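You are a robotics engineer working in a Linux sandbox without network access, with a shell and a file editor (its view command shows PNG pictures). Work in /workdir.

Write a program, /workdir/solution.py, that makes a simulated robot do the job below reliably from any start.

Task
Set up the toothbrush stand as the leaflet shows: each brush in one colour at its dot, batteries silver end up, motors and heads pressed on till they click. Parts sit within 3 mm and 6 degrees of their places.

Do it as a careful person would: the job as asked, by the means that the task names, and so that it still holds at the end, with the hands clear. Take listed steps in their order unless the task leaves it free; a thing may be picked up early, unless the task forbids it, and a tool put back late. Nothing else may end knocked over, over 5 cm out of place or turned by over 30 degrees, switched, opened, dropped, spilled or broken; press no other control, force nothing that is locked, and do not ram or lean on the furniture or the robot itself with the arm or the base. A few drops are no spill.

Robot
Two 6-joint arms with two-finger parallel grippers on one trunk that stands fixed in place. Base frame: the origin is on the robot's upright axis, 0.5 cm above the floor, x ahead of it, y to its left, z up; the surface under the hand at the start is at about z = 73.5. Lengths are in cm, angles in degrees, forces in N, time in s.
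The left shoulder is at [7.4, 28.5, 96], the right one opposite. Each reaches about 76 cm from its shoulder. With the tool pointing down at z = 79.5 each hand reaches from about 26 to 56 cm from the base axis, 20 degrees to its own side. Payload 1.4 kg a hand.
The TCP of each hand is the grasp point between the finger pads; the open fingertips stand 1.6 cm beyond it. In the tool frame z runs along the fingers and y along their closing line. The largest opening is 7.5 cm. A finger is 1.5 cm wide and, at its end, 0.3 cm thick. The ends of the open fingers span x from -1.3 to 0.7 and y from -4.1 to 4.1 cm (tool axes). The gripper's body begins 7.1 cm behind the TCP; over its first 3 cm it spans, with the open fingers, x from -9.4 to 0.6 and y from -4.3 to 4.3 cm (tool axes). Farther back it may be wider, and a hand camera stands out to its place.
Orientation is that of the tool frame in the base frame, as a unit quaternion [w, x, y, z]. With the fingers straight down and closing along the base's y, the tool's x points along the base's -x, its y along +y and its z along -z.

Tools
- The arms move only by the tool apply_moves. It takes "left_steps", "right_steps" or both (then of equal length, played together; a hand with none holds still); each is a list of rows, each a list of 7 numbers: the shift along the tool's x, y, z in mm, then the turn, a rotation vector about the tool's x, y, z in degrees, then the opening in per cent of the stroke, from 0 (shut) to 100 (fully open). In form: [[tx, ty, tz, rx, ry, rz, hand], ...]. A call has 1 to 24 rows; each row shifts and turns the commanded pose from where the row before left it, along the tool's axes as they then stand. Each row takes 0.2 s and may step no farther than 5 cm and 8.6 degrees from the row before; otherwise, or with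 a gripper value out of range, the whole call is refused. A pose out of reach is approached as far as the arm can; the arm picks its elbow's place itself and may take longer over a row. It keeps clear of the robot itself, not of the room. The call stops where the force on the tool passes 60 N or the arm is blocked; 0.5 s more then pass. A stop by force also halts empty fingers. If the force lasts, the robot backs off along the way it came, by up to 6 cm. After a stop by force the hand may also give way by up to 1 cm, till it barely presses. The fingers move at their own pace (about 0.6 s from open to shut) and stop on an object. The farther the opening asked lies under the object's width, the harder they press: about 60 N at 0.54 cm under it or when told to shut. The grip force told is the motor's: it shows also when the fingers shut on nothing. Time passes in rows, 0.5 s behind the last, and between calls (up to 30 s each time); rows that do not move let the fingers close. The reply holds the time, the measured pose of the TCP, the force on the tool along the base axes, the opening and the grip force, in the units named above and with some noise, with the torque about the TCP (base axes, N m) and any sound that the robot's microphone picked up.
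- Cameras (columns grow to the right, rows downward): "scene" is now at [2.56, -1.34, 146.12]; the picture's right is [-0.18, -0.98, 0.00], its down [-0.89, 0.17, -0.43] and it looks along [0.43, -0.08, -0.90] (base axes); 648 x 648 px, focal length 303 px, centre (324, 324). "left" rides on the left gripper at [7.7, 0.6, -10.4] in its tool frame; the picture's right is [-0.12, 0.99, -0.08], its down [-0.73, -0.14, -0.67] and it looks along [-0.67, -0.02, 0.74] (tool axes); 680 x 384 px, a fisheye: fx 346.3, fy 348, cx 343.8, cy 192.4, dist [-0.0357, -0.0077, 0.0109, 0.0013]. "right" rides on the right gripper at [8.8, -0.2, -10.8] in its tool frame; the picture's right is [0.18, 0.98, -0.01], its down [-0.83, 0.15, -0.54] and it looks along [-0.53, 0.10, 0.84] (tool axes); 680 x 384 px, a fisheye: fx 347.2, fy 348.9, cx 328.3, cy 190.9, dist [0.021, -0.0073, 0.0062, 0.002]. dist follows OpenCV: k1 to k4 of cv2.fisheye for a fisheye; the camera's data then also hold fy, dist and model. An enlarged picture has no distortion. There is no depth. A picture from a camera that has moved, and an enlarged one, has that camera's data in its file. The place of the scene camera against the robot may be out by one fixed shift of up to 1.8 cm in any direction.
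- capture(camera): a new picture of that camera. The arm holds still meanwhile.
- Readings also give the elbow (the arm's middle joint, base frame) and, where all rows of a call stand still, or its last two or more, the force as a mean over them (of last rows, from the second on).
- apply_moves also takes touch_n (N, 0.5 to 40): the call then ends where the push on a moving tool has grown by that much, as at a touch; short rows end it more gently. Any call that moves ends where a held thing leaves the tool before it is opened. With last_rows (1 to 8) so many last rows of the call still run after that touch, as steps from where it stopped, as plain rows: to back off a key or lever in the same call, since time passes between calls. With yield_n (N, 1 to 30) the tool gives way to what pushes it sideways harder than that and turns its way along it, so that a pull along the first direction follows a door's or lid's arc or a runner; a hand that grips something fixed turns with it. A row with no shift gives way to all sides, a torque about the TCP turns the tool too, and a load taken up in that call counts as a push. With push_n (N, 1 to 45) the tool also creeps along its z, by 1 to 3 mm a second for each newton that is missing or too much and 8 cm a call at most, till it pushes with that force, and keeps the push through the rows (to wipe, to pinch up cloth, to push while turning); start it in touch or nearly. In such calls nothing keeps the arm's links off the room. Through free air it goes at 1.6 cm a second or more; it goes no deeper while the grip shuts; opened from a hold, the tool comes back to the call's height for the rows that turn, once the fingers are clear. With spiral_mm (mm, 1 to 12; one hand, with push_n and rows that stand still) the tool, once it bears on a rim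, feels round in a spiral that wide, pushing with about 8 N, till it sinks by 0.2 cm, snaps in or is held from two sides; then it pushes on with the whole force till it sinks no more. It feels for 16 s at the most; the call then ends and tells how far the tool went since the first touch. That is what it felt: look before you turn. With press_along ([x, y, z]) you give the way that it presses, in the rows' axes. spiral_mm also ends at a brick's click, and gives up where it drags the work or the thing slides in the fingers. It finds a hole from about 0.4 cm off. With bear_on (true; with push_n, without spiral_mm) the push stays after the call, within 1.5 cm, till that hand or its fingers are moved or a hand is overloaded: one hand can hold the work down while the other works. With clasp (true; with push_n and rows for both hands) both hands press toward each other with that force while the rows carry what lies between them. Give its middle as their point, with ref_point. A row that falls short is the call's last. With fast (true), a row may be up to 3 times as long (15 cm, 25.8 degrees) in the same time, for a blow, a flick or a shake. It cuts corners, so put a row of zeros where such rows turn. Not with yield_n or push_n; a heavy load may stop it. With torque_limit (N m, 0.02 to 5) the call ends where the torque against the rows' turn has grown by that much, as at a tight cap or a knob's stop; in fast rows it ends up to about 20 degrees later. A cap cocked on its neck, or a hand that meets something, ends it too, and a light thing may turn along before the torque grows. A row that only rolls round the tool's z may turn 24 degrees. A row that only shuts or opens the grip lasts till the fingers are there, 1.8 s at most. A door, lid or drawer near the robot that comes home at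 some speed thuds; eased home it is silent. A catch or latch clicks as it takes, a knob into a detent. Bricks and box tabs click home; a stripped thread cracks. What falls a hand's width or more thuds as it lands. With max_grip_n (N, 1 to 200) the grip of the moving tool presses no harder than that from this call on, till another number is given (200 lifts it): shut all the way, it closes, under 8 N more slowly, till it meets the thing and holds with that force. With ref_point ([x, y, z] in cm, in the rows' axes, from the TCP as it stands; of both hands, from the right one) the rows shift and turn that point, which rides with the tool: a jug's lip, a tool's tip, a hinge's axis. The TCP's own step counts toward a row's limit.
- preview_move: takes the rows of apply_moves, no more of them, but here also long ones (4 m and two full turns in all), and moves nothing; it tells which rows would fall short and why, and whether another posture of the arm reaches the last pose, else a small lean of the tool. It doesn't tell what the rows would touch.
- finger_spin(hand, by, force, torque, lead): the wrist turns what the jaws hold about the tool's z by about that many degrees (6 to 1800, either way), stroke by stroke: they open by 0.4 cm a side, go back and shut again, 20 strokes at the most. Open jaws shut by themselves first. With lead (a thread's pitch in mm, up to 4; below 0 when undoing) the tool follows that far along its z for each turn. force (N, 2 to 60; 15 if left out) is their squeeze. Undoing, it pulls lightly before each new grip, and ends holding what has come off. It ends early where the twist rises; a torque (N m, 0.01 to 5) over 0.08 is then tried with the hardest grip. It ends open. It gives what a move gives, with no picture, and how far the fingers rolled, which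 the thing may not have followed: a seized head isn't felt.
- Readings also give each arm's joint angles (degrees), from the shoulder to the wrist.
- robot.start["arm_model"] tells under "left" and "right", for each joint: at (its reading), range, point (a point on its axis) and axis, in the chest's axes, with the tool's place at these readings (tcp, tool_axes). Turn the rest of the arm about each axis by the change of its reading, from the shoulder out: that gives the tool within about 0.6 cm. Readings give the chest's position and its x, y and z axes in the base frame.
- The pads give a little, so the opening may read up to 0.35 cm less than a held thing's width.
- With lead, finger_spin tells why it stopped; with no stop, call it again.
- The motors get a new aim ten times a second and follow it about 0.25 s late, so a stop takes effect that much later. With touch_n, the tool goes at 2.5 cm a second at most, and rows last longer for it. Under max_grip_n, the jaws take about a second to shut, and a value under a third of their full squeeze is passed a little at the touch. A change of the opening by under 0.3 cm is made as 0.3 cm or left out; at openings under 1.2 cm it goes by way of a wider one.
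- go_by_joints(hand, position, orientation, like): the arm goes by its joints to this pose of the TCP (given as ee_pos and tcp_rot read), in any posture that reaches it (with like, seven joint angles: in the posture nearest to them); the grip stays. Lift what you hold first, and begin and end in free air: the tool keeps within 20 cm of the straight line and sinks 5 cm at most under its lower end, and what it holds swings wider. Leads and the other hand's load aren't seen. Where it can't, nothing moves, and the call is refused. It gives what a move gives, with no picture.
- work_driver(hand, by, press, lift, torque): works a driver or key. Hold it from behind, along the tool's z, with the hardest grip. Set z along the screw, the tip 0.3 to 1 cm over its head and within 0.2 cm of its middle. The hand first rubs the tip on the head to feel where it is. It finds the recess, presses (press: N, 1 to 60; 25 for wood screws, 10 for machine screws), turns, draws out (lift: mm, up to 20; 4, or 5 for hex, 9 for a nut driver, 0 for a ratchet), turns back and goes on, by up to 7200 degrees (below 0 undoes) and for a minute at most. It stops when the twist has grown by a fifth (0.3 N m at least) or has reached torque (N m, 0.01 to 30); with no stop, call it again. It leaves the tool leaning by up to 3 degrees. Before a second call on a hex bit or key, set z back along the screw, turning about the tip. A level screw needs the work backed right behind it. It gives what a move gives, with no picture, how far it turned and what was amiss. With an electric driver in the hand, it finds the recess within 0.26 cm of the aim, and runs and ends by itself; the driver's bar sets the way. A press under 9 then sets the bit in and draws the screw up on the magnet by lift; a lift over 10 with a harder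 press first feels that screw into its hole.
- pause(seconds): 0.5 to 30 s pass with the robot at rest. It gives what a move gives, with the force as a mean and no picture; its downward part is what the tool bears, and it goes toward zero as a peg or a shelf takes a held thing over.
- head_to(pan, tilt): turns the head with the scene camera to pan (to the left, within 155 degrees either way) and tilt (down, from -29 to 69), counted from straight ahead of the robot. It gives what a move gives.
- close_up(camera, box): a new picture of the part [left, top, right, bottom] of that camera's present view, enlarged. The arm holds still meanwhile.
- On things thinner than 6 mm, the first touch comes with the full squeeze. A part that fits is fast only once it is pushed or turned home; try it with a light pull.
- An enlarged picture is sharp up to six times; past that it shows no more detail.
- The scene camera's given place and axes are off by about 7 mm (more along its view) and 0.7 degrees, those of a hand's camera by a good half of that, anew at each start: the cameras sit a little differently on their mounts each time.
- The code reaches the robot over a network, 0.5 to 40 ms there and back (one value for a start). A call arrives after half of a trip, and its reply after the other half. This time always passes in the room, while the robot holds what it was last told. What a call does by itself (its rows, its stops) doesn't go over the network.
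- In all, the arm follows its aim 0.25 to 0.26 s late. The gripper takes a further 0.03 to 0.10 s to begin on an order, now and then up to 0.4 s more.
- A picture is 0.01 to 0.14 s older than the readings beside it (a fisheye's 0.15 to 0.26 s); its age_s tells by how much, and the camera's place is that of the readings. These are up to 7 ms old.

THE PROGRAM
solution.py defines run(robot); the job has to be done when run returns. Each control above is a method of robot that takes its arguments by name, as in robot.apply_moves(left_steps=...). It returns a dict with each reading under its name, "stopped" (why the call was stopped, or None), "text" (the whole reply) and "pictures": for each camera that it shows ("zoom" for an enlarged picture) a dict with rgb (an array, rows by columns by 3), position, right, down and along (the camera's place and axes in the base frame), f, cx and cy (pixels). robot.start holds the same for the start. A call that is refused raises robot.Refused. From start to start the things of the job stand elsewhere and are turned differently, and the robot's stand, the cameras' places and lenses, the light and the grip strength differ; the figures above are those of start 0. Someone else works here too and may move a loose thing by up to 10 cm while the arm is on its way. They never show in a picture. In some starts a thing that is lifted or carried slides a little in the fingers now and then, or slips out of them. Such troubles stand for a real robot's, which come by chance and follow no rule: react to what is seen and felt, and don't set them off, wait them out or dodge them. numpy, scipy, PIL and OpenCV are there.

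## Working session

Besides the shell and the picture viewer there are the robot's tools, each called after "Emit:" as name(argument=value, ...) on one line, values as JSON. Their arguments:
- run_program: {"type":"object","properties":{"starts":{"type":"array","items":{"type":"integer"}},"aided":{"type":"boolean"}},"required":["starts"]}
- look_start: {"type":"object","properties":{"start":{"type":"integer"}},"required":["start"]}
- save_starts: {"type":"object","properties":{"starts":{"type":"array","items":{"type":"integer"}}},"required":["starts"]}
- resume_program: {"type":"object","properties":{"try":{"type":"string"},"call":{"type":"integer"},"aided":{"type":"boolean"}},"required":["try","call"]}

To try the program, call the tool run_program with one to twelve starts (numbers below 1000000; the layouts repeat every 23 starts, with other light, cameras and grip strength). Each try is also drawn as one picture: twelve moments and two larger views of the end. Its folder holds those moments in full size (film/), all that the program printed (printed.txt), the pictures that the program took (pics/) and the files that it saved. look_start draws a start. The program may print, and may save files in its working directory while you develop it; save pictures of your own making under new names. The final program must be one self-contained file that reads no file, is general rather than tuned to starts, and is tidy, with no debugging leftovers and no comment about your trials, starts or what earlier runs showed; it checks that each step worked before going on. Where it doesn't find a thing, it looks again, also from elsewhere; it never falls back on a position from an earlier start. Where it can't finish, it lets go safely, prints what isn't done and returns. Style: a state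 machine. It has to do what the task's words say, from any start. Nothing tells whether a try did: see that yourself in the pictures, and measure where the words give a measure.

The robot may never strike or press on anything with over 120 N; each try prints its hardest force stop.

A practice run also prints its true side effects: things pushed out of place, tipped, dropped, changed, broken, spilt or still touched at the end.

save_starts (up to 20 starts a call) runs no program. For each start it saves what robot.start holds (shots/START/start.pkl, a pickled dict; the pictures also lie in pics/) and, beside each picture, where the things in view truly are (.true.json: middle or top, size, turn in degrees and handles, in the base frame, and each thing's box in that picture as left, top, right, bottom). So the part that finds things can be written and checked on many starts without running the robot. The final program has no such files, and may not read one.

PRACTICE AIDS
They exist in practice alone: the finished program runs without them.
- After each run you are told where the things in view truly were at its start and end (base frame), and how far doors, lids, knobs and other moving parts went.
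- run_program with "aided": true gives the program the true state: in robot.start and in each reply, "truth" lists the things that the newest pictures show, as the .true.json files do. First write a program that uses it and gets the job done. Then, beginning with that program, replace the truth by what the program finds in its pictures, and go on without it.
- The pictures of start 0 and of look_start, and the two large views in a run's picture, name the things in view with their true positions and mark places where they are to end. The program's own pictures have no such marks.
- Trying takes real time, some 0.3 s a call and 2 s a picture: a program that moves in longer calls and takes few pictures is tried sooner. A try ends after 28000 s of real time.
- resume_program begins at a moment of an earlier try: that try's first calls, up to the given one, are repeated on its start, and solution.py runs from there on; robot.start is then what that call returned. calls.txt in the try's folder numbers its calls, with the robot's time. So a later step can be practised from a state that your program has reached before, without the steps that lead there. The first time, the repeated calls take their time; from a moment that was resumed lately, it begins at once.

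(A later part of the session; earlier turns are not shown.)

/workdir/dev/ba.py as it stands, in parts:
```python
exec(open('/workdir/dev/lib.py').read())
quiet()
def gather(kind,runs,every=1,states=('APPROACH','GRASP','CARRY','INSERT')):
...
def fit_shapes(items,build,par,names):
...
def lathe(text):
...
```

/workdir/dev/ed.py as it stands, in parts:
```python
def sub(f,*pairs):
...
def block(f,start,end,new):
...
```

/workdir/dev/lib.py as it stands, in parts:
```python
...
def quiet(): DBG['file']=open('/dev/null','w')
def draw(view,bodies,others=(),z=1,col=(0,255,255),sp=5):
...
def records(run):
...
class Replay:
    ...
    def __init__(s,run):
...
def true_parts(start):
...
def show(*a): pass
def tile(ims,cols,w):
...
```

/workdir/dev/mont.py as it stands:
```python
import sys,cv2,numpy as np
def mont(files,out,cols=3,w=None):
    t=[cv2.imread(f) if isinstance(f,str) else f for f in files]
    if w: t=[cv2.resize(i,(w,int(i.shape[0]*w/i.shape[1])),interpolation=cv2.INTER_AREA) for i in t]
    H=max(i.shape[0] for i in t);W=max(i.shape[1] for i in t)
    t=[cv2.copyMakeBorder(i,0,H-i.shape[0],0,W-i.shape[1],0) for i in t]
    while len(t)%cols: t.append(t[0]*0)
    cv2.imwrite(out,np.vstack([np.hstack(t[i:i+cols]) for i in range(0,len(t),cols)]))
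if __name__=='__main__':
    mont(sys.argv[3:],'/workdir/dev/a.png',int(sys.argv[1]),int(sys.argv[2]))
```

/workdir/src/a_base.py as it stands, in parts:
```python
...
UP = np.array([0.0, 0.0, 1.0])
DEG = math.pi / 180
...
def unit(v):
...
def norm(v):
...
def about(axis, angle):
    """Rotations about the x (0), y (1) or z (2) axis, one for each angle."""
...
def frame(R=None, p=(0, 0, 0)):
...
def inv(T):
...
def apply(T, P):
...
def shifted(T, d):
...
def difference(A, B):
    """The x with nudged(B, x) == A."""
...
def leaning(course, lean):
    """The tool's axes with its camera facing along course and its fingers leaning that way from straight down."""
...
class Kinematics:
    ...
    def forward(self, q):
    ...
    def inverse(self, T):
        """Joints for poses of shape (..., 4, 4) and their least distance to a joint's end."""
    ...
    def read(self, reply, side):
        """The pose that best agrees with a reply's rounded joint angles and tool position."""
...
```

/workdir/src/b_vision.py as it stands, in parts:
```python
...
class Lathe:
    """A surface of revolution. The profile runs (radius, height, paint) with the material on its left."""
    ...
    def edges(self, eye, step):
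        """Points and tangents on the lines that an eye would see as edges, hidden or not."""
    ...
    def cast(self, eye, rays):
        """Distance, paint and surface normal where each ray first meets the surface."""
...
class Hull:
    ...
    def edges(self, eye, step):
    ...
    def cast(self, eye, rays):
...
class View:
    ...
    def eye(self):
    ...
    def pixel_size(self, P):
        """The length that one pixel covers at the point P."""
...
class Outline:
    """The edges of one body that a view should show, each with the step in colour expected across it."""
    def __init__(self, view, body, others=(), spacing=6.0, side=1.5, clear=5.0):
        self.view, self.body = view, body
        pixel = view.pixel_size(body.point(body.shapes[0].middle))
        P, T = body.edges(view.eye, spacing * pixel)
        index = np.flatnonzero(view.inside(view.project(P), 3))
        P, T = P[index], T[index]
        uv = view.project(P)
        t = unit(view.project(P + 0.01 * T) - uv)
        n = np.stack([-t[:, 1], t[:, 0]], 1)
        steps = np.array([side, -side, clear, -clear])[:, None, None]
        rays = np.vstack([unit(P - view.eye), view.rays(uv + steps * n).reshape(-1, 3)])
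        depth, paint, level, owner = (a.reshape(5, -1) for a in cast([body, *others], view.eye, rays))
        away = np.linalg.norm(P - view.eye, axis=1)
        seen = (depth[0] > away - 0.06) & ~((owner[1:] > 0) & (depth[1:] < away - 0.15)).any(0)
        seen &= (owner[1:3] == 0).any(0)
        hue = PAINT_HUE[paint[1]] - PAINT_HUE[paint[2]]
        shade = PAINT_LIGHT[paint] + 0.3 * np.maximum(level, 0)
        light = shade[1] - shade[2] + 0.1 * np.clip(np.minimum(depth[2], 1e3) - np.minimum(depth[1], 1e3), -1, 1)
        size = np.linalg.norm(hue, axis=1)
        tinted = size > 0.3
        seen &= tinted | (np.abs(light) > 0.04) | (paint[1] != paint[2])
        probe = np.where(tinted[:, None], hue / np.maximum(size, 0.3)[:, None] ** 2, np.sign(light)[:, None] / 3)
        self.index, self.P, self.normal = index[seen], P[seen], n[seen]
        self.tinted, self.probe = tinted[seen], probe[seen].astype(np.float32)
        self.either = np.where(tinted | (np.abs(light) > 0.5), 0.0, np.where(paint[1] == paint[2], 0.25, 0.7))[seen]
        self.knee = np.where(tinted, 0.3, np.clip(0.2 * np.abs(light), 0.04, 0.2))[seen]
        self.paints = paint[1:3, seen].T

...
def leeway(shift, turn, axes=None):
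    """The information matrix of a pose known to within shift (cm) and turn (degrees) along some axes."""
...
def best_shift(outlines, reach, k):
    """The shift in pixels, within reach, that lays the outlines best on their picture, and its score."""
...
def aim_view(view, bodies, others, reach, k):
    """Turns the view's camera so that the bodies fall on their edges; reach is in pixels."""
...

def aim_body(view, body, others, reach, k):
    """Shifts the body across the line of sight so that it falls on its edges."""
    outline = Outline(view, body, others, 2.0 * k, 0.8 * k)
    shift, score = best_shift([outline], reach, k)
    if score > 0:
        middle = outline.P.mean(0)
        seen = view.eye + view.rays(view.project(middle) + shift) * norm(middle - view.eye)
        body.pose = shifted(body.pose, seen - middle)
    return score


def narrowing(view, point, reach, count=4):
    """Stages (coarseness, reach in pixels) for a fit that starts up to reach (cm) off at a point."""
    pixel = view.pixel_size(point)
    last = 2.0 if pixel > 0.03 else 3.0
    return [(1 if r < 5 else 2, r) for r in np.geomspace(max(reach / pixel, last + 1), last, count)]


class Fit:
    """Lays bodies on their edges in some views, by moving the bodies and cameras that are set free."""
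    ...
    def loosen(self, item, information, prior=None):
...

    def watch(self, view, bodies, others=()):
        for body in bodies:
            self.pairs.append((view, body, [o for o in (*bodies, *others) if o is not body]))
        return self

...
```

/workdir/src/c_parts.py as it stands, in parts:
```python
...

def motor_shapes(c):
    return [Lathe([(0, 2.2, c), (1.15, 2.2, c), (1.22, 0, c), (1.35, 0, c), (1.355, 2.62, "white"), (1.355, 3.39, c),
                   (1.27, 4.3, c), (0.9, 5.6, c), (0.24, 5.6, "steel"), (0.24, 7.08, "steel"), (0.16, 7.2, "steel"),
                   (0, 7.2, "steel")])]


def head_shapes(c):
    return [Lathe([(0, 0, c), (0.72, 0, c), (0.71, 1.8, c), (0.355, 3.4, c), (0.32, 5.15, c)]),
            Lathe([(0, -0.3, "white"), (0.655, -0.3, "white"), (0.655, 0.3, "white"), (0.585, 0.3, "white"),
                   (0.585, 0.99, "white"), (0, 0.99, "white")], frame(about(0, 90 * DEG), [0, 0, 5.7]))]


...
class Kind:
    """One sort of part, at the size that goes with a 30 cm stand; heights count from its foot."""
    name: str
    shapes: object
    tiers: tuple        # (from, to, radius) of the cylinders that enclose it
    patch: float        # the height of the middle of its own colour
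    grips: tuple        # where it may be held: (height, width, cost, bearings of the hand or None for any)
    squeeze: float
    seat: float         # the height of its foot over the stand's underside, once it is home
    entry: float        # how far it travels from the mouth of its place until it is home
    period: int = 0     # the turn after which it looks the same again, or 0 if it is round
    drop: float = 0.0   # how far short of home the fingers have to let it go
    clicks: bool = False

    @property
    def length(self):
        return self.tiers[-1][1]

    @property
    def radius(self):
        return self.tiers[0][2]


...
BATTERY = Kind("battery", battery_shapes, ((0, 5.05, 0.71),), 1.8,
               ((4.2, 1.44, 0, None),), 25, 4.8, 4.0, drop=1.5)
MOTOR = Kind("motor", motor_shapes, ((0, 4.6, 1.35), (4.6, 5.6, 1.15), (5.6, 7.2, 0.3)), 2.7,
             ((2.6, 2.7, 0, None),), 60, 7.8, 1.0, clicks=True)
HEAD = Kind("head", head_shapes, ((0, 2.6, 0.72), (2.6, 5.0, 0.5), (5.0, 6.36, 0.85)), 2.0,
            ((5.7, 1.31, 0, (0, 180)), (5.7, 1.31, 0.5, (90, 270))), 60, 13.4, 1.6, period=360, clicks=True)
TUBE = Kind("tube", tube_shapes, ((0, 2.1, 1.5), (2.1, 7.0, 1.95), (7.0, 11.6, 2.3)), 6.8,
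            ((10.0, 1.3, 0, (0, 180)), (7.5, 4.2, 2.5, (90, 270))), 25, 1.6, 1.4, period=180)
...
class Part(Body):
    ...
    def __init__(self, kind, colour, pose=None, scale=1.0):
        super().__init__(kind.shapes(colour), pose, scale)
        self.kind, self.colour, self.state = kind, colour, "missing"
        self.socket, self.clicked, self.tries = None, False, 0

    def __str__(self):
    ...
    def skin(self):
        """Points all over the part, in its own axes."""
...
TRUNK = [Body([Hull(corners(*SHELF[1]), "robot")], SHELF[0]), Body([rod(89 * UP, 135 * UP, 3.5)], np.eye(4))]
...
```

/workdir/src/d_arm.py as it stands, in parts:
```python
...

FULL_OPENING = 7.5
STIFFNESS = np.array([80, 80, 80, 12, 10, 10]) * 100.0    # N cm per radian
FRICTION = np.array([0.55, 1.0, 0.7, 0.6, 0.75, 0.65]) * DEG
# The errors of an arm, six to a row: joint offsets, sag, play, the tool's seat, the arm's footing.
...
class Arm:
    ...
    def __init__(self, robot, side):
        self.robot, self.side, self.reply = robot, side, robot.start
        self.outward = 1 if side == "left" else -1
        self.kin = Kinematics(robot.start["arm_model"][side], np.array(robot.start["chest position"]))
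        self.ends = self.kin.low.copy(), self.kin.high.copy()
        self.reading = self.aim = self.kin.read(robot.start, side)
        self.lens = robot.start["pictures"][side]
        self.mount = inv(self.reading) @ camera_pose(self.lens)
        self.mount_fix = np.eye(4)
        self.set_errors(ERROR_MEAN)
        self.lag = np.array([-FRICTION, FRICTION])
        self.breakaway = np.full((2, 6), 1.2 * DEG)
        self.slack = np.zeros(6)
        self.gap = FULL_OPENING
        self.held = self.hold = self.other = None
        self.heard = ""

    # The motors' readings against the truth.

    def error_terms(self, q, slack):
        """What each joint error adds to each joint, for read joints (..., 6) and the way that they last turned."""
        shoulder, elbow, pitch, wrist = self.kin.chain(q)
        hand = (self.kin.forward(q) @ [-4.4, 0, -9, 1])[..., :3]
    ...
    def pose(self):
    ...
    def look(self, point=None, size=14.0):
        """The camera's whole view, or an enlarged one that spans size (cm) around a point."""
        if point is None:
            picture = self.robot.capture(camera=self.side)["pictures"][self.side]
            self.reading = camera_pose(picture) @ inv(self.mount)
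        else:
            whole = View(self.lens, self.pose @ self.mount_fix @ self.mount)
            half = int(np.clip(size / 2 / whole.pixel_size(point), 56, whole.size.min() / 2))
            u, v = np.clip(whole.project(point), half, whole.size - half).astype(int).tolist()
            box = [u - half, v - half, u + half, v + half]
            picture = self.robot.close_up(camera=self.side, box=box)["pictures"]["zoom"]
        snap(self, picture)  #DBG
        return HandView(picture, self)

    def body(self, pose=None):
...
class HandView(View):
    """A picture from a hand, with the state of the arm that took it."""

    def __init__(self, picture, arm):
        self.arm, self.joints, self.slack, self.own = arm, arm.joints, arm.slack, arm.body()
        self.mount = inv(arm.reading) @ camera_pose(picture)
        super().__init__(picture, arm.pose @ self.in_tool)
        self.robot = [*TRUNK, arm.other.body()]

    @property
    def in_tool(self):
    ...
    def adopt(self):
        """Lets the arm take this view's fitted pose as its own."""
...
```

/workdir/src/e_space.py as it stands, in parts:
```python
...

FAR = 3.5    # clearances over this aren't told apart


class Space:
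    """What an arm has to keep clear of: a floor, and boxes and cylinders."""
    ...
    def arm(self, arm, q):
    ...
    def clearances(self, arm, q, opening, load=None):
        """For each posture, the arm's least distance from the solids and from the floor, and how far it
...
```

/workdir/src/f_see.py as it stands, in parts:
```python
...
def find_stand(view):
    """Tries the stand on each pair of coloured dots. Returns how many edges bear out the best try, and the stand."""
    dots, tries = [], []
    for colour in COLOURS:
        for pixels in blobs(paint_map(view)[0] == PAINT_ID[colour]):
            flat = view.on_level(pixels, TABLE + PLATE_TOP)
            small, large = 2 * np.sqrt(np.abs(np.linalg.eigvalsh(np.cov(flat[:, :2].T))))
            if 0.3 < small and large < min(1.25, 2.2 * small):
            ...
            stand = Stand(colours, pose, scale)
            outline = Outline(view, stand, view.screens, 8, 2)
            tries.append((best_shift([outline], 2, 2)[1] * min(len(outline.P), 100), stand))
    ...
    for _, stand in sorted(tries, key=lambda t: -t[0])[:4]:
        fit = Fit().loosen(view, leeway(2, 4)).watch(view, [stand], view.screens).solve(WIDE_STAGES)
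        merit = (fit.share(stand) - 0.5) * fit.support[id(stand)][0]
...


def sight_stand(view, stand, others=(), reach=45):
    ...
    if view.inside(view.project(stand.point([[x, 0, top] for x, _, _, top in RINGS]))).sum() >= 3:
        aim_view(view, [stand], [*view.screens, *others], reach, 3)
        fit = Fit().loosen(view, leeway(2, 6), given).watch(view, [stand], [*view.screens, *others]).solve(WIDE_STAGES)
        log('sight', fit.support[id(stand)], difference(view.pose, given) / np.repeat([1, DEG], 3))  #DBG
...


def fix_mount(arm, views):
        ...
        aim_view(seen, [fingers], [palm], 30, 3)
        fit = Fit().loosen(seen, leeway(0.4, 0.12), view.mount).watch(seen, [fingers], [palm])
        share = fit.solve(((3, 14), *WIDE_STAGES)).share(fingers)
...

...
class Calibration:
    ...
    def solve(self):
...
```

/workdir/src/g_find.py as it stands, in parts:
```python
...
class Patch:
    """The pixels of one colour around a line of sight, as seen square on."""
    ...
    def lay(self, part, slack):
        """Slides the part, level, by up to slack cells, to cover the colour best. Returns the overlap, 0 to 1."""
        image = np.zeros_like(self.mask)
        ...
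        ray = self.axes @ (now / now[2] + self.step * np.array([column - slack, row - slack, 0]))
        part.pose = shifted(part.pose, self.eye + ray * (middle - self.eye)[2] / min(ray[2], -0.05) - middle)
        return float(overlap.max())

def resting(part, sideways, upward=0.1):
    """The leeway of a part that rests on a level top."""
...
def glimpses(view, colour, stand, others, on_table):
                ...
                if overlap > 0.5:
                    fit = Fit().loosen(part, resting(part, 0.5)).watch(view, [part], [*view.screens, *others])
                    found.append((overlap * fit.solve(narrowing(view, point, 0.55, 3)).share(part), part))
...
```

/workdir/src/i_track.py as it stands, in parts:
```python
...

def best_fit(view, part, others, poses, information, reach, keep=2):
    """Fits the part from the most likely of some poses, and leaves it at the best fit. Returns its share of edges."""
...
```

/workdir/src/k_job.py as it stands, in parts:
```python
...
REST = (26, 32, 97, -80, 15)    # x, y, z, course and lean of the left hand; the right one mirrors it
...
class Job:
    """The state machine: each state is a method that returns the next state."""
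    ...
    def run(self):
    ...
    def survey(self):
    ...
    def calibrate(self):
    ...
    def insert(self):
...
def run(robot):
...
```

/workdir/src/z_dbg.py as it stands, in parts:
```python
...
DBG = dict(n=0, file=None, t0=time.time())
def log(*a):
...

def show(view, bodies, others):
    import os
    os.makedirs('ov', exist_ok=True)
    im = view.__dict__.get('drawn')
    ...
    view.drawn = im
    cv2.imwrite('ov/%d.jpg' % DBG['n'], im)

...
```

```bash
cd /workdir && cat >> dev/lib.py <<'E'
def history(run,pat=''):
    last={}
    for e in records(run if run.startswith('/') else glob.glob('/workdir/runs/'+run)[0]):
        for t in (e['r'] or {}).get('truth') or []:
            if 'centre' not in t or pat not in t['name']: continue
            v=np.r_[t['centre'],t['tilt']/20,t['yaw']/20 if t['name'].endswith(('stand','head','tube')) else 0]
            if not any(np.abs(v-o).max()<.15 for o in last.setdefault(t['name'],[])[-(6 if t['name']=='battery' else 1):]):
                last[t['name']].append(v); print(e['n'],t['name'],t['centre'],t['yaw'],t['tilt'],t['foot_top_z'])
E
cat > dev/t34.py <<'E'
exec(open('/workdir/dev/ba.py').read())
history('017_start6','stand'); history('017_start6','red brush motor')
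it=gather(MOTOR,['017_start6']); print(len(it)); it=it[:14]+it[14::3]
par=dict(R=1.35,R1=1.355,R2=1.355,b0=2.62,b1=3.39,r3=1.27,r4=.9,h=5.6,s=.24,h3=4.3)
for i in range(3): fit_shapes(it,lathe('[(0,2.2,c),(1.15,2.2,c),(1.22,0,c),(R,0,c),(R1,b0,"white"),(R2,b1,c),(r3,h3,c),(r4,h,c),(s,h,"steel"),(s,7.08,"steel"),(.16,7.2,"steel"),(0,7.2,c)]'),par,list(par))
tile([draw(v,[b],o,1,(255,0,255)) for v,b,o,_ in it[:8:2]],4,480)
E
python3 dev/t34.py
```

```text
0 toothbrush stand [44.9, 0.6, 75.6] -89.0 0 [73.4, 77.8]
0 red brush motor [45.0, 29.5, 74.8] -150.0 90 [73.4, 76.2]
397 red brush motor [45.3, 29.4, 77.8] -163.0 90 [76.4, 79.3]
398 red brush motor [47.8, 12.5, 87.6] -109.0 41 [83.6, 91.6]
399 red brush motor [45.5, -0.3, 88.8] -149.0 1 [85.0, 92.5]
402 red brush motor [45.2, -0.6, 86.8] -150.0 1 [83.1, 90.6]
403 red brush motor [45.4, -0.8, 86.9] -150.0 2 [83.1, 90.6]
404 red brush motor [45.2, -0.6, 86.8] -150.0 1 [83.1, 90.6]
405 red brush motor [45.3, -0.8, 86.8] -150.0 2 [83.0, 90.5]
409 red brush motor [45.3, -0.6, 87.0] -150.0 1 [83.3, 90.7]
412 red brush motor [45.3, -0.7, 86.8] -150.0 1 [83.1, 90.6]
419 red brush motor [45.2, -0.5, 85.5] -150.0 1 [81.8, 89.2]
420 red brush motor [45.3, -0.6, 85.3] -150.0 1 [81.6, 89.0]
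444 red brush motor [45.2, -0.6, 85.1] -154.0 0 [81.4, 88.9]
24
18 med res 0.23 R=1.339(0.002) R1=1.363(0.002) R2=1.361(0.002) b0=2.622(0.003) b1=3.370(0.003) r3=1.271(0.004) r4=0.909(0.002) h=5.589(0.005) s=0.239(0.001) h3=4.372(0.020)
18 med res 0.23 R=1.337(0.002) R1=1.364(0.002) R2=1.362(0.002) b0=2.620(0.003) b1=3.367(0.003) r3=1.256(0.004) r4=0.909(0.002) h=5.586(0.005) s=0.238(0.001) h3=4.486(0.018)
18 med res 0.24 R=1.337(0.002) R1=1.363(0.002) R2=1.362(0.002) b0=2.620(0.003) b1=3.367(0.003) r3=1.236(0.004) r4=0.906(0.002) h=5.585(0.005) s=0.238(0.001) h3=4.615(0.016)
```

View /workdir/dev/a.png

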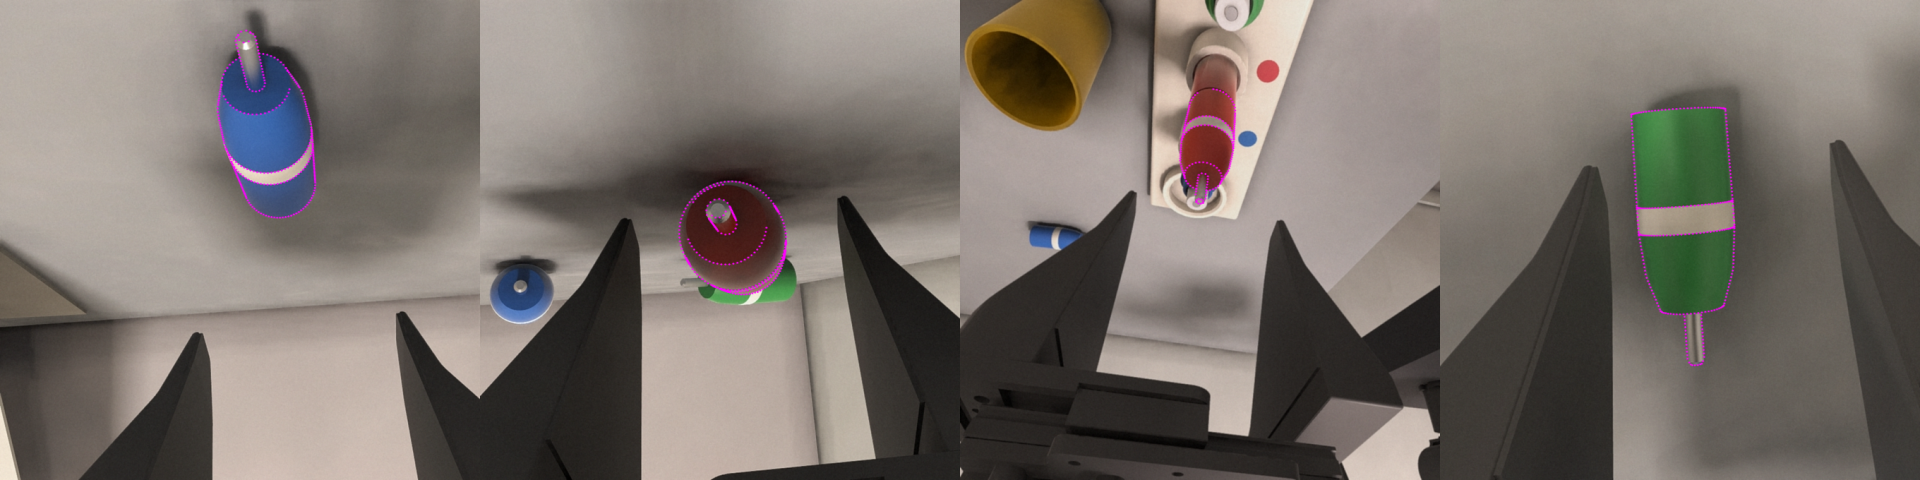

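```bash
cd /workdir && cat > dev/t35.py <<'E'
exec(open('/workdir/dev/lib.py').read())
quiet()
r=Replay('/workdir/runs/017_start10'); job=Job(r)
old=Space.route
def route(s,arm,goal,start=None):
    t=time.time(); p=old(s,arm,goal,start)
    print(arm.side,arm.posture/DEG,goal/DEG,arm.pose[:3,3],arm.kin.forward(goal)[:3,3],s.clearances(arm,np.array([arm.posture,goal]),7.5),None if p is None else len(p),time.time()-t)
    return p
Space.route=route
job.survey()
try: job.calibrate()
except BaseException as e: print(repr(e))
E
python3 dev/t35.py
```

```text
left [  5.78 -16.4  119.33  76.28  13.23  84.17] [-89.31 -31.2  137.66  52.71 -19.14 -40.76] [25.51 32.43 97.11] [ 8.96 11.08 93.74] (array([3.5 , 2.04]), array([6.91, 3.61]), array([-3.98, -4.02])) 6 0.025341510772705078
left [-89.02 -31.52 137.49  52.86 -18.99 -40.78] [-79.91  30.11  75.91  68.66 -27.53 -78.6 ] [ 9.01 11.06 93.91] [ 17.12 -10.5   93.74] (array([2.18, 2.85]), array([3.75, 3.61]), array([ -3.9 , -26.36])) None 0.6243515014648438
Trouble('no free way for the arm')
```

```bash
cd /workdir && cat > dev/t35.py <<'E'
exec(open('/workdir/dev/lib.py').read())
quiet()
r=Replay('/workdir/runs/017_start10'); job=Job(r)
old=Space.route; cnt=[0]; od=dijkstra
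def dijkstra(*a,**k):
    cnt[0]+=1; return od(*a,**k)
def route(s,arm,goal,start=None):
    cnt[0]=0; p=old(s,arm,goal,start); print(cnt)
    if p is None:
        q=np.linspace(arm.posture,goal,12); print(s.clearances(arm,q,7.5))
        for e in (arm.posture,goal):
            q,room=arm.kin.inverse(shifted(arm.kin.forward(e),np.arange(0,17,2)[:,None]*1.5*UP)); print(room/DEG,s.clearances(arm,q,7.5)[:2])
    return p
Space.route=route
job.survey()
try: job.calibrate()
except BaseException as e: print(repr(e))
E
python3 dev/t35.py
```

```text
[16]
[547]
(array([ 2.18,  0.85, -0.09, -0.42,  0.02,  0.81, -1.68, -4.08, -4.47, -1.75,  1.1 ,  2.85]), array([3.75, 4.88, 5.81, 6.5 , 6.97, 7.2 , 7.2 , 6.95, 6.46, 5.73, 4.78, 3.61]), array([ -3.9 ,  -6.17,  -8.54, -11.  , -13.53, -16.08, -18.33, -20.03, -21.7 , -23.32, -24.88, -26.36]))
[ 35.14  28.4   22.04  15.88   9.79   3.62  -2.82  -9.79 -17.8 ] (array([2.18, 2.18, 2.18, 2.18, 2.18, 2.18, 2.18, 2.18, 2.18]), array([ 3.75,  6.75,  9.75, 12.75, 15.75, 18.75, 19.74, 20.16, 20.55]))
[ 19.34  12.44   4.88  -3.95 -16.93 -26.7  -28.94 -31.01 -39.34] (array([ 2.85,  2.87,  2.86,  2.86,  2.96,  2.75,  1.36,  0.05, -1.17]), array([ 3.61,  6.61,  9.61, 12.61, 15.61, 15.39, 15.88, 16.31, 16.7 ]))
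Trouble('no free way for the arm')
```

```bash
cd /workdir && cat dev/ed.py && cat > dev/p1.py <<'E'
import sys; sys.path.insert(0,'/workdir/dev')
from ed import sub, block
# screens go into Outline; watch takes several views
sub('b_', "cast([body, *others], view.eye, rays)", "cast([body, *view.screens, *others], view.eye, rays)",
 """    def watch(self, view, bodies, others=()):
        for body in bodies:
""", """    def watch(self, views, bodies, others=()):
        for view, body in itertools.product(views, bodies):
""")
block('b_', "def aim_body(", "def narrowing(", "")
sub('f_', "Outline(view, stand, view.screens, 8, 2)", "Outline(view, stand, (), 8, 2)",
 ".watch(view, [stand], view.screens)", ".watch([view], [stand])",
 "aim_view(view, [stand], [*view.screens, *others], reach, 3)", "aim_view(view, [stand], others, reach, 3)",
 ".watch(view, [stand], [*view.screens, *others])", ".watch([view], [stand], others)",
 ".watch(seen, [fingers], [palm])", ".watch([seen], [fingers], [palm])")
sub('g_', ".watch(view, [part], [*view.screens, *others])", ".watch([view], [part], others)",
 '''"""Slides the part, level, by up to slack cells,''', '''"""Slides the part, nearly level, by up to slack cells,''',
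 """        part.pose = shifted(part.pose, self.eye + ray * (middle - self.eye)[2] / min(ray[2], -0.05) - middle)
""", """        steep = ray * [1, 1, 60]
        part.pose = shifted(part.pose, self.eye + ray * ((middle - self.eye) @ steep) / (ray @ steep) - middle)
""")
block('c_', "def motor_shapes(", "def head_shapes(", '''def motor_shapes(c):
    return [Lathe([(0, 2.2, c), (1.15, 2.2, c), (1.22, 0, c), (1.34, 0, c), (1.36, 2.62, "white"), (1.36, 3.37, c),
                   (1.31, 4.1, c), (1.19, 4.75, c), (0.906, 5.585, c), (0.24, 5.585, "steel"), (0.24, 7.08, "steel"),
                   (0.16, 7.2, "steel"), (0, 7.2, "steel")])]


''')
sub('c_', "    clicks: bool = False\n", "    pressing: tuple = ()    # where it is held to be pressed on, if it has to click\n",
 "25, 4.8, 4.0, drop=1.5)", "25, 4.95, 3.85, drop=1.35)",
 "60, 7.8, 1.0, clicks=True)", "60, 7.79, 1.01, pressing=((6.35, 0.48, 0, None),))",
 "60, 13.4, 1.6, period=360, clicks=True)", "60, 13.4, 1.6, period=360,\n            pressing=((5.7, 1.31, 0, (0, 180)), (5.7, 1.31, 0.5, (90, 270))))",
 "        self.socket, self.clicked, self.tries = None, False, 0\n",
 "        self.socket, self.clicked, self.searches = None, False, 0\n        self.failures = []      # the tool's poses at the tries that went wrong\n")
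sub('d_', "        return HandView(picture, self)\n", "        return HandView(picture, self, point)\n",
 """    def __init__(self, picture, arm):
        self.arm, self.joints, self.slack, self.own = arm, arm.joints, arm.slack, arm.body()
""", """    def __init__(self, picture, arm, focus=None):
        self.arm, self.joints, self.slack, self.own, self.focus = arm, arm.joints, arm.slack, arm.body(), focus
""", """        self.heard = ""

""", """        self.heard = ""
        self.rest = self.side_posture(*REST)

    def side_posture(self, x, y, z, course, lean):
        return self.kin.inverse(frame(leaning(self.outward * course * DEG, lean * DEG), [x, self.outward * y, z]))[0]

""", "FULL_OPENING = 7.5\n", "FULL_OPENING = 7.5\nREST = (26, 32, 97, -80, 15)    # x, y, z, course and lean of the left hand; the right one mirrors it\n")
block('e_', "    def route(", None, '''    def route(self, arm, goal):
        """Postures that take the arm and its load to the goal: straight up, across, and straight down."""
        load = apply(arm.hold, arm.held.skin()) if arm.held else None
        opening = arm.opening if arm.held else max(arm.gap, arm.opening)
        start, kin, chance = arm.posture, arm.kin, np.random.default_rng(1)

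        def clear(q, headroom=0.0):
            solids, floor, _ = self.clearances(arm, q, opening, load)
            return np.minimum(solids, floor - headroom)

        def nearest(T):
            q = kin.inverse(T)[0]
            return np.clip(q, kin.low + np.array([2, 2, 14, 2, 2, 2]) * DEG, kin.high - 2 * DEG)

        def column(q):
            qs = np.vstack([q, nearest(shifted(kin.forward(q), np.arange(1, 17)[:, None] * 1.5 * UP))])
            room = clear(np.vstack([qs, (qs[1:] + qs[:-1]) / 2]))
            good = np.minimum(room[1:len(qs)], room[len(qs):]) >= min(room[0] - 0.12, 0.5)
            return qs[:1 + int(np.cumprod(good).sum())]

        ends = [column(start), column(goal)]
        # An empty hand crosses above all loose things if it can, since one of them may have been moved.
        far = norm((kin.forward(goal) - arm.pose)[:2, 3]) > 4
        headroom = TALLEST - 1 if far and not arm.held else 0
        for need, height, extra in ((2.0, headroom, 20), (2.0, 0, 60), (1.0, 0, 100), (0.4, 0, 150)):
            mix = chance.uniform(-0.3, 1.3, (extra, 1)).clip(0, 1)
            spread = chance.uniform([-14, -14, 0], [14, 14, 24], (extra, 3)) * chance.uniform(0.2, 1, (extra, 1))
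            vias = nearest(shifted(kin.forward(start + mix * (goal - start)), spread))
            vias[::5, 1:5] = np.radians([-5, 90, 65, 0])
            path = cheapest_path(*ends, vias, lambda q: clear(q, height) - need)
            if path is not None:
                return path
        return None


def cheapest_path(first, last, vias, room):
    """Postures from the foot of one free chain of postures to the foot of another, by any vias, keeping room >= 0."""
    nodes = np.vstack([first, last, vias])
    spots, index = nodes * [35, 35, 28, 20, 16, 9], np.arange(len(nodes))
    runs = spots - spots[:, None]
    cost = np.linalg.norm(runs, axis=2) + 1e-6
    chain = np.r_[np.zeros(len(first)), np.ones(len(last)), 2 + np.arange(len(vias))]
    known = (np.abs(index[:, None] - index) == 1) & (chain[:, None] == chain)
    free = room(nodes) >= 0
    graph = np.where(known, 0.7 * cost, (cost + 2) * (free[:, None] & free))
    for _ in range(150):
        before = dijkstra(graph, indices=0, return_predecessors=True)[1]
        if before[len(first)] < 0:
            break
        path = [len(first)]
        while path[0]:
            path.insert(0, before[path[0]])
        for a, b in zip(path, path[1:]):
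            share = np.linspace(0, 1, 3 + int(cost[a, b]))[:, None]
            rooms = np.zeros(1) if known[a, b] else room(nodes[a] + share * (nodes[b] - nodes[a]))
            if rooms.min() < -0.05:
                worst = (spots[a] + share[rooms.argmin()] * runs[a, b] - spots)[:, None]
                along = np.clip((worst * runs).sum(2) / cost ** 2, 0, 1)[..., None]
                graph[(np.linalg.norm(worst - along * runs, axis=2) < 0.5 - 1.5 * rooms.min()) & ~known] = 0
                break
            known[a, b] = True
        else:
            return nodes[path[1:]]
    return None
''')
sub('e_', "FAR = 3.5    # clearances over this aren't told apart\n", "FAR = 3.5       # clearances over this aren't told apart\nTALLEST = 12    # no loose part is taller\n")
block('i_', "def best_fit(", None, '''def best_fit(views, part, others, poses, information, reach, keep=2):
    """Fits the part from the most likely of some poses, and leaves it at the best fit. Returns its share of edges."""
    def promise(view):
        k = max(1, round(0.35 * reach / view.pixel_size(part.middle)))
        return best_shift([Outline(view, part, others, 2.0 * k, 0.8 * k)], k, k)[1]

    scores, fits = [], []
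    for part.pose in poses:
        scores.append(sum(map(promise, views)) if len(poses) > keep else 0)
    for i in np.argsort(scores)[-keep:]:
        part.pose = poses[i]
        fit = Fit().loosen(part, information(part)).watch(views, [part], others)
        fits.append((fit.solve(narrowing(views[0], part.middle, reach)).share(part), part.pose))
    share, part.pose = max(fits, key=lambda found: found[0])
    return share


def track_loose(view, part, others, slack=12):
    """Fits a part that rests on the table to a view, near where it was. Tells whether it is there."""
    before = part.pose
    overlap = Patch(view, part.colour, part.point(part.kind.patch * UP), 2.1 * part.kind.length).lay(part, slack)
    half = part.kind.period // 2 if slack > 6 else 0
    poses = [part.pose @ frame(about(2, a * DEG)) for a in range(-half, max(half, 1), 10)]
    share = best_fit([view], part, others, poses, lambda p: resting(p, 0.5, 0.2), 0.4, 4)
    log('loose', part, overlap, share, difference(part.pose, before) / np.repeat([1, DEG], 3)); show([view], [part], others)  #DBG
    if overlap < 0.3 or share < 0.45:
        part.pose = before
    return part.pose is not before


def pivoting(part, point, information):
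    """The leeway of a part's pose, given that of its point."""
    A = np.eye(6)
    A[:3, 3:] = np.cross(np.eye(3), point - part.pose[:3, 3]).T
    return A.T @ information @ A


def track_held(views, pinch, others):
    """Finds how the part sits in the fingers of the hand that took the first view. Tells whether it is there."""
    arm, tool = views[0].arm, views[0].tool
    part, point = arm.held, apply(tool, pinch)

    def give(p):
        return pivoting(p, point, leeway([0.2, 0.06, 0.2], [1, 4, 1], tool[:3, :3]))

    depths = np.arange(-0.75, 0.8, 0.25) if len(views) > 1 else [0]
    share = best_fit(views, part, others, [shifted(tool @ arm.hold, d * unit(point - views[0].eye)) for d in depths], give, 0.3)
    if share < 0.68:
        slips = [frame(about(1, a * DEG), pinch) @ frame(p=d * arm.hold[:3, 2] - pinch)
                 for a in range(-36, 37, 6) for d in np.arange(-2.4, 2.5, 0.4)]
        first = share, part.pose
        best_fit(views[:1], part, others, [tool @ slip @ arm.hold for slip in slips], give, 0.5, 6)
        second = best_fit(views, part, others, [shifted(part.pose, d * unit(point - views[0].eye)) for d in depths], give, 0.3)
        share, part.pose = (second, part.pose) if second > share + 0.05 else first
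    hold = inv(tool) @ part.pose
    log('held', part, len(views), share, difference(hold, arm.hold) / np.repeat([1, DEG], 3)); show(views, [part], others)  #DBG
    if share > 0.4:
        arm.hold = hold
    part.pose = tool @ arm.hold
    return share > 0.4


def track_stand(view, stand, mounted, others, reach):
    """Sets the pose of a hand's view, and of the hand, by the stand and the parts on it. Tells whether that worked."""
    given, bodies = view.pose, [stand, *mounted]
    pixels = reach / view.pixel_size(view.focus)
    if reach > 0.4:
        aim_view(view, bodies, others, pixels, math.ceil(pixels / 10))
    fit = Fit().loosen(view, leeway(0.4 * reach, 1.0 * reach), given).watch([view], bodies, others)
    good, count = sum(fit.solve(narrowing(view, view.focus, min(reach, 0.45))).support.values())
    log('stand', view.arm.side, good, count, difference(view.pose, given) / np.repeat([1, DEG], 3)); show([view], bodies, others)  #DBG
    if good < max(40, 0.4 * count):
        view.pose = given
        return False
    view.adopt()
    return True


def track_column(views, column, others):
    """Shifts the parts on one socket, which have some play in it, to where the views show the top one."""
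    top = [part for part in column if part.kind is not BATTERY][-1]
    given = top.pose
    fit = Fit().loosen(top, leeway([0.1, 0.1, 1e-3], 1e-3)).watch(views, [top], [b for b in others if b is not top])
    fit.solve(narrowing(views[0], top.middle, 0.15, 3))
    shift, top.pose = top.pose[:3, 3] - given[:3, 3], given
    log('column', shift[:2], fit.share(top))  #DBG
    for part in column if fit.share(top) > 0.5 else ():
        part.pose = shifted(part.pose, shift)
''')
sub('z_', """def show(view, bodies, others):
    import os
""", """def show(views, bodies, others):
    for view in views: show1(view, bodies, others)


def show1(view, bodies, others):
    import os
""", "cv2.imwrite('ov/%d.jpg' % DBG['n'], im)", "cv2.imwrite('ov/%d.jpg' % view.__dict__.get('n', DBG['n']), im)")
sub('d_', "        self.robot = [*TRUNK, arm.other.body()]\n", "        self.robot = [*TRUNK, arm.other.body()]\n        self.n = DBG['n']  #DBG\n")
E
python3 dev/p1.py; python3 - <<'E'
exec(open('/workdir/dev/lib.py').read())
import collections
c=collections.Counter()
for s in range(23):
    for k,col,p,yaw,tilt in true_parts(s): c[k.name,round(tilt/10)*10]+=1
print(c)
E
```

```text
def sub(f,*pairs):
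    import glob
    p=glob.glob('/workdir/src/%s*.py'%f)[0]; s=open(p).read()
    for a,b in zip(pairs[::2],pairs[1::2]):
        assert s.count(a)==1,(s.count(a),a)
        s=s.replace(a,b)
    open(p,'w').write(s)
def block(f,start,end,new):
    import glob
    p=glob.glob('/workdir/src/%s*.py'%f)[0]; s=open(p).read()
    assert s.count(start)==1,(s.count(start),start)
    a=s.index(start); b=s.index(end,a+len(start)) if end else len(s)
    open(p,'w').write(s[:a]+new+s[b:])
Counter({('handle', 0): 69, ('head', 0): 69, ('battery', 0): 68, ('motor', 90): 65, ('beaker', 0): 23, ('tube', 0): 23, ('motor', 0): 4})
```

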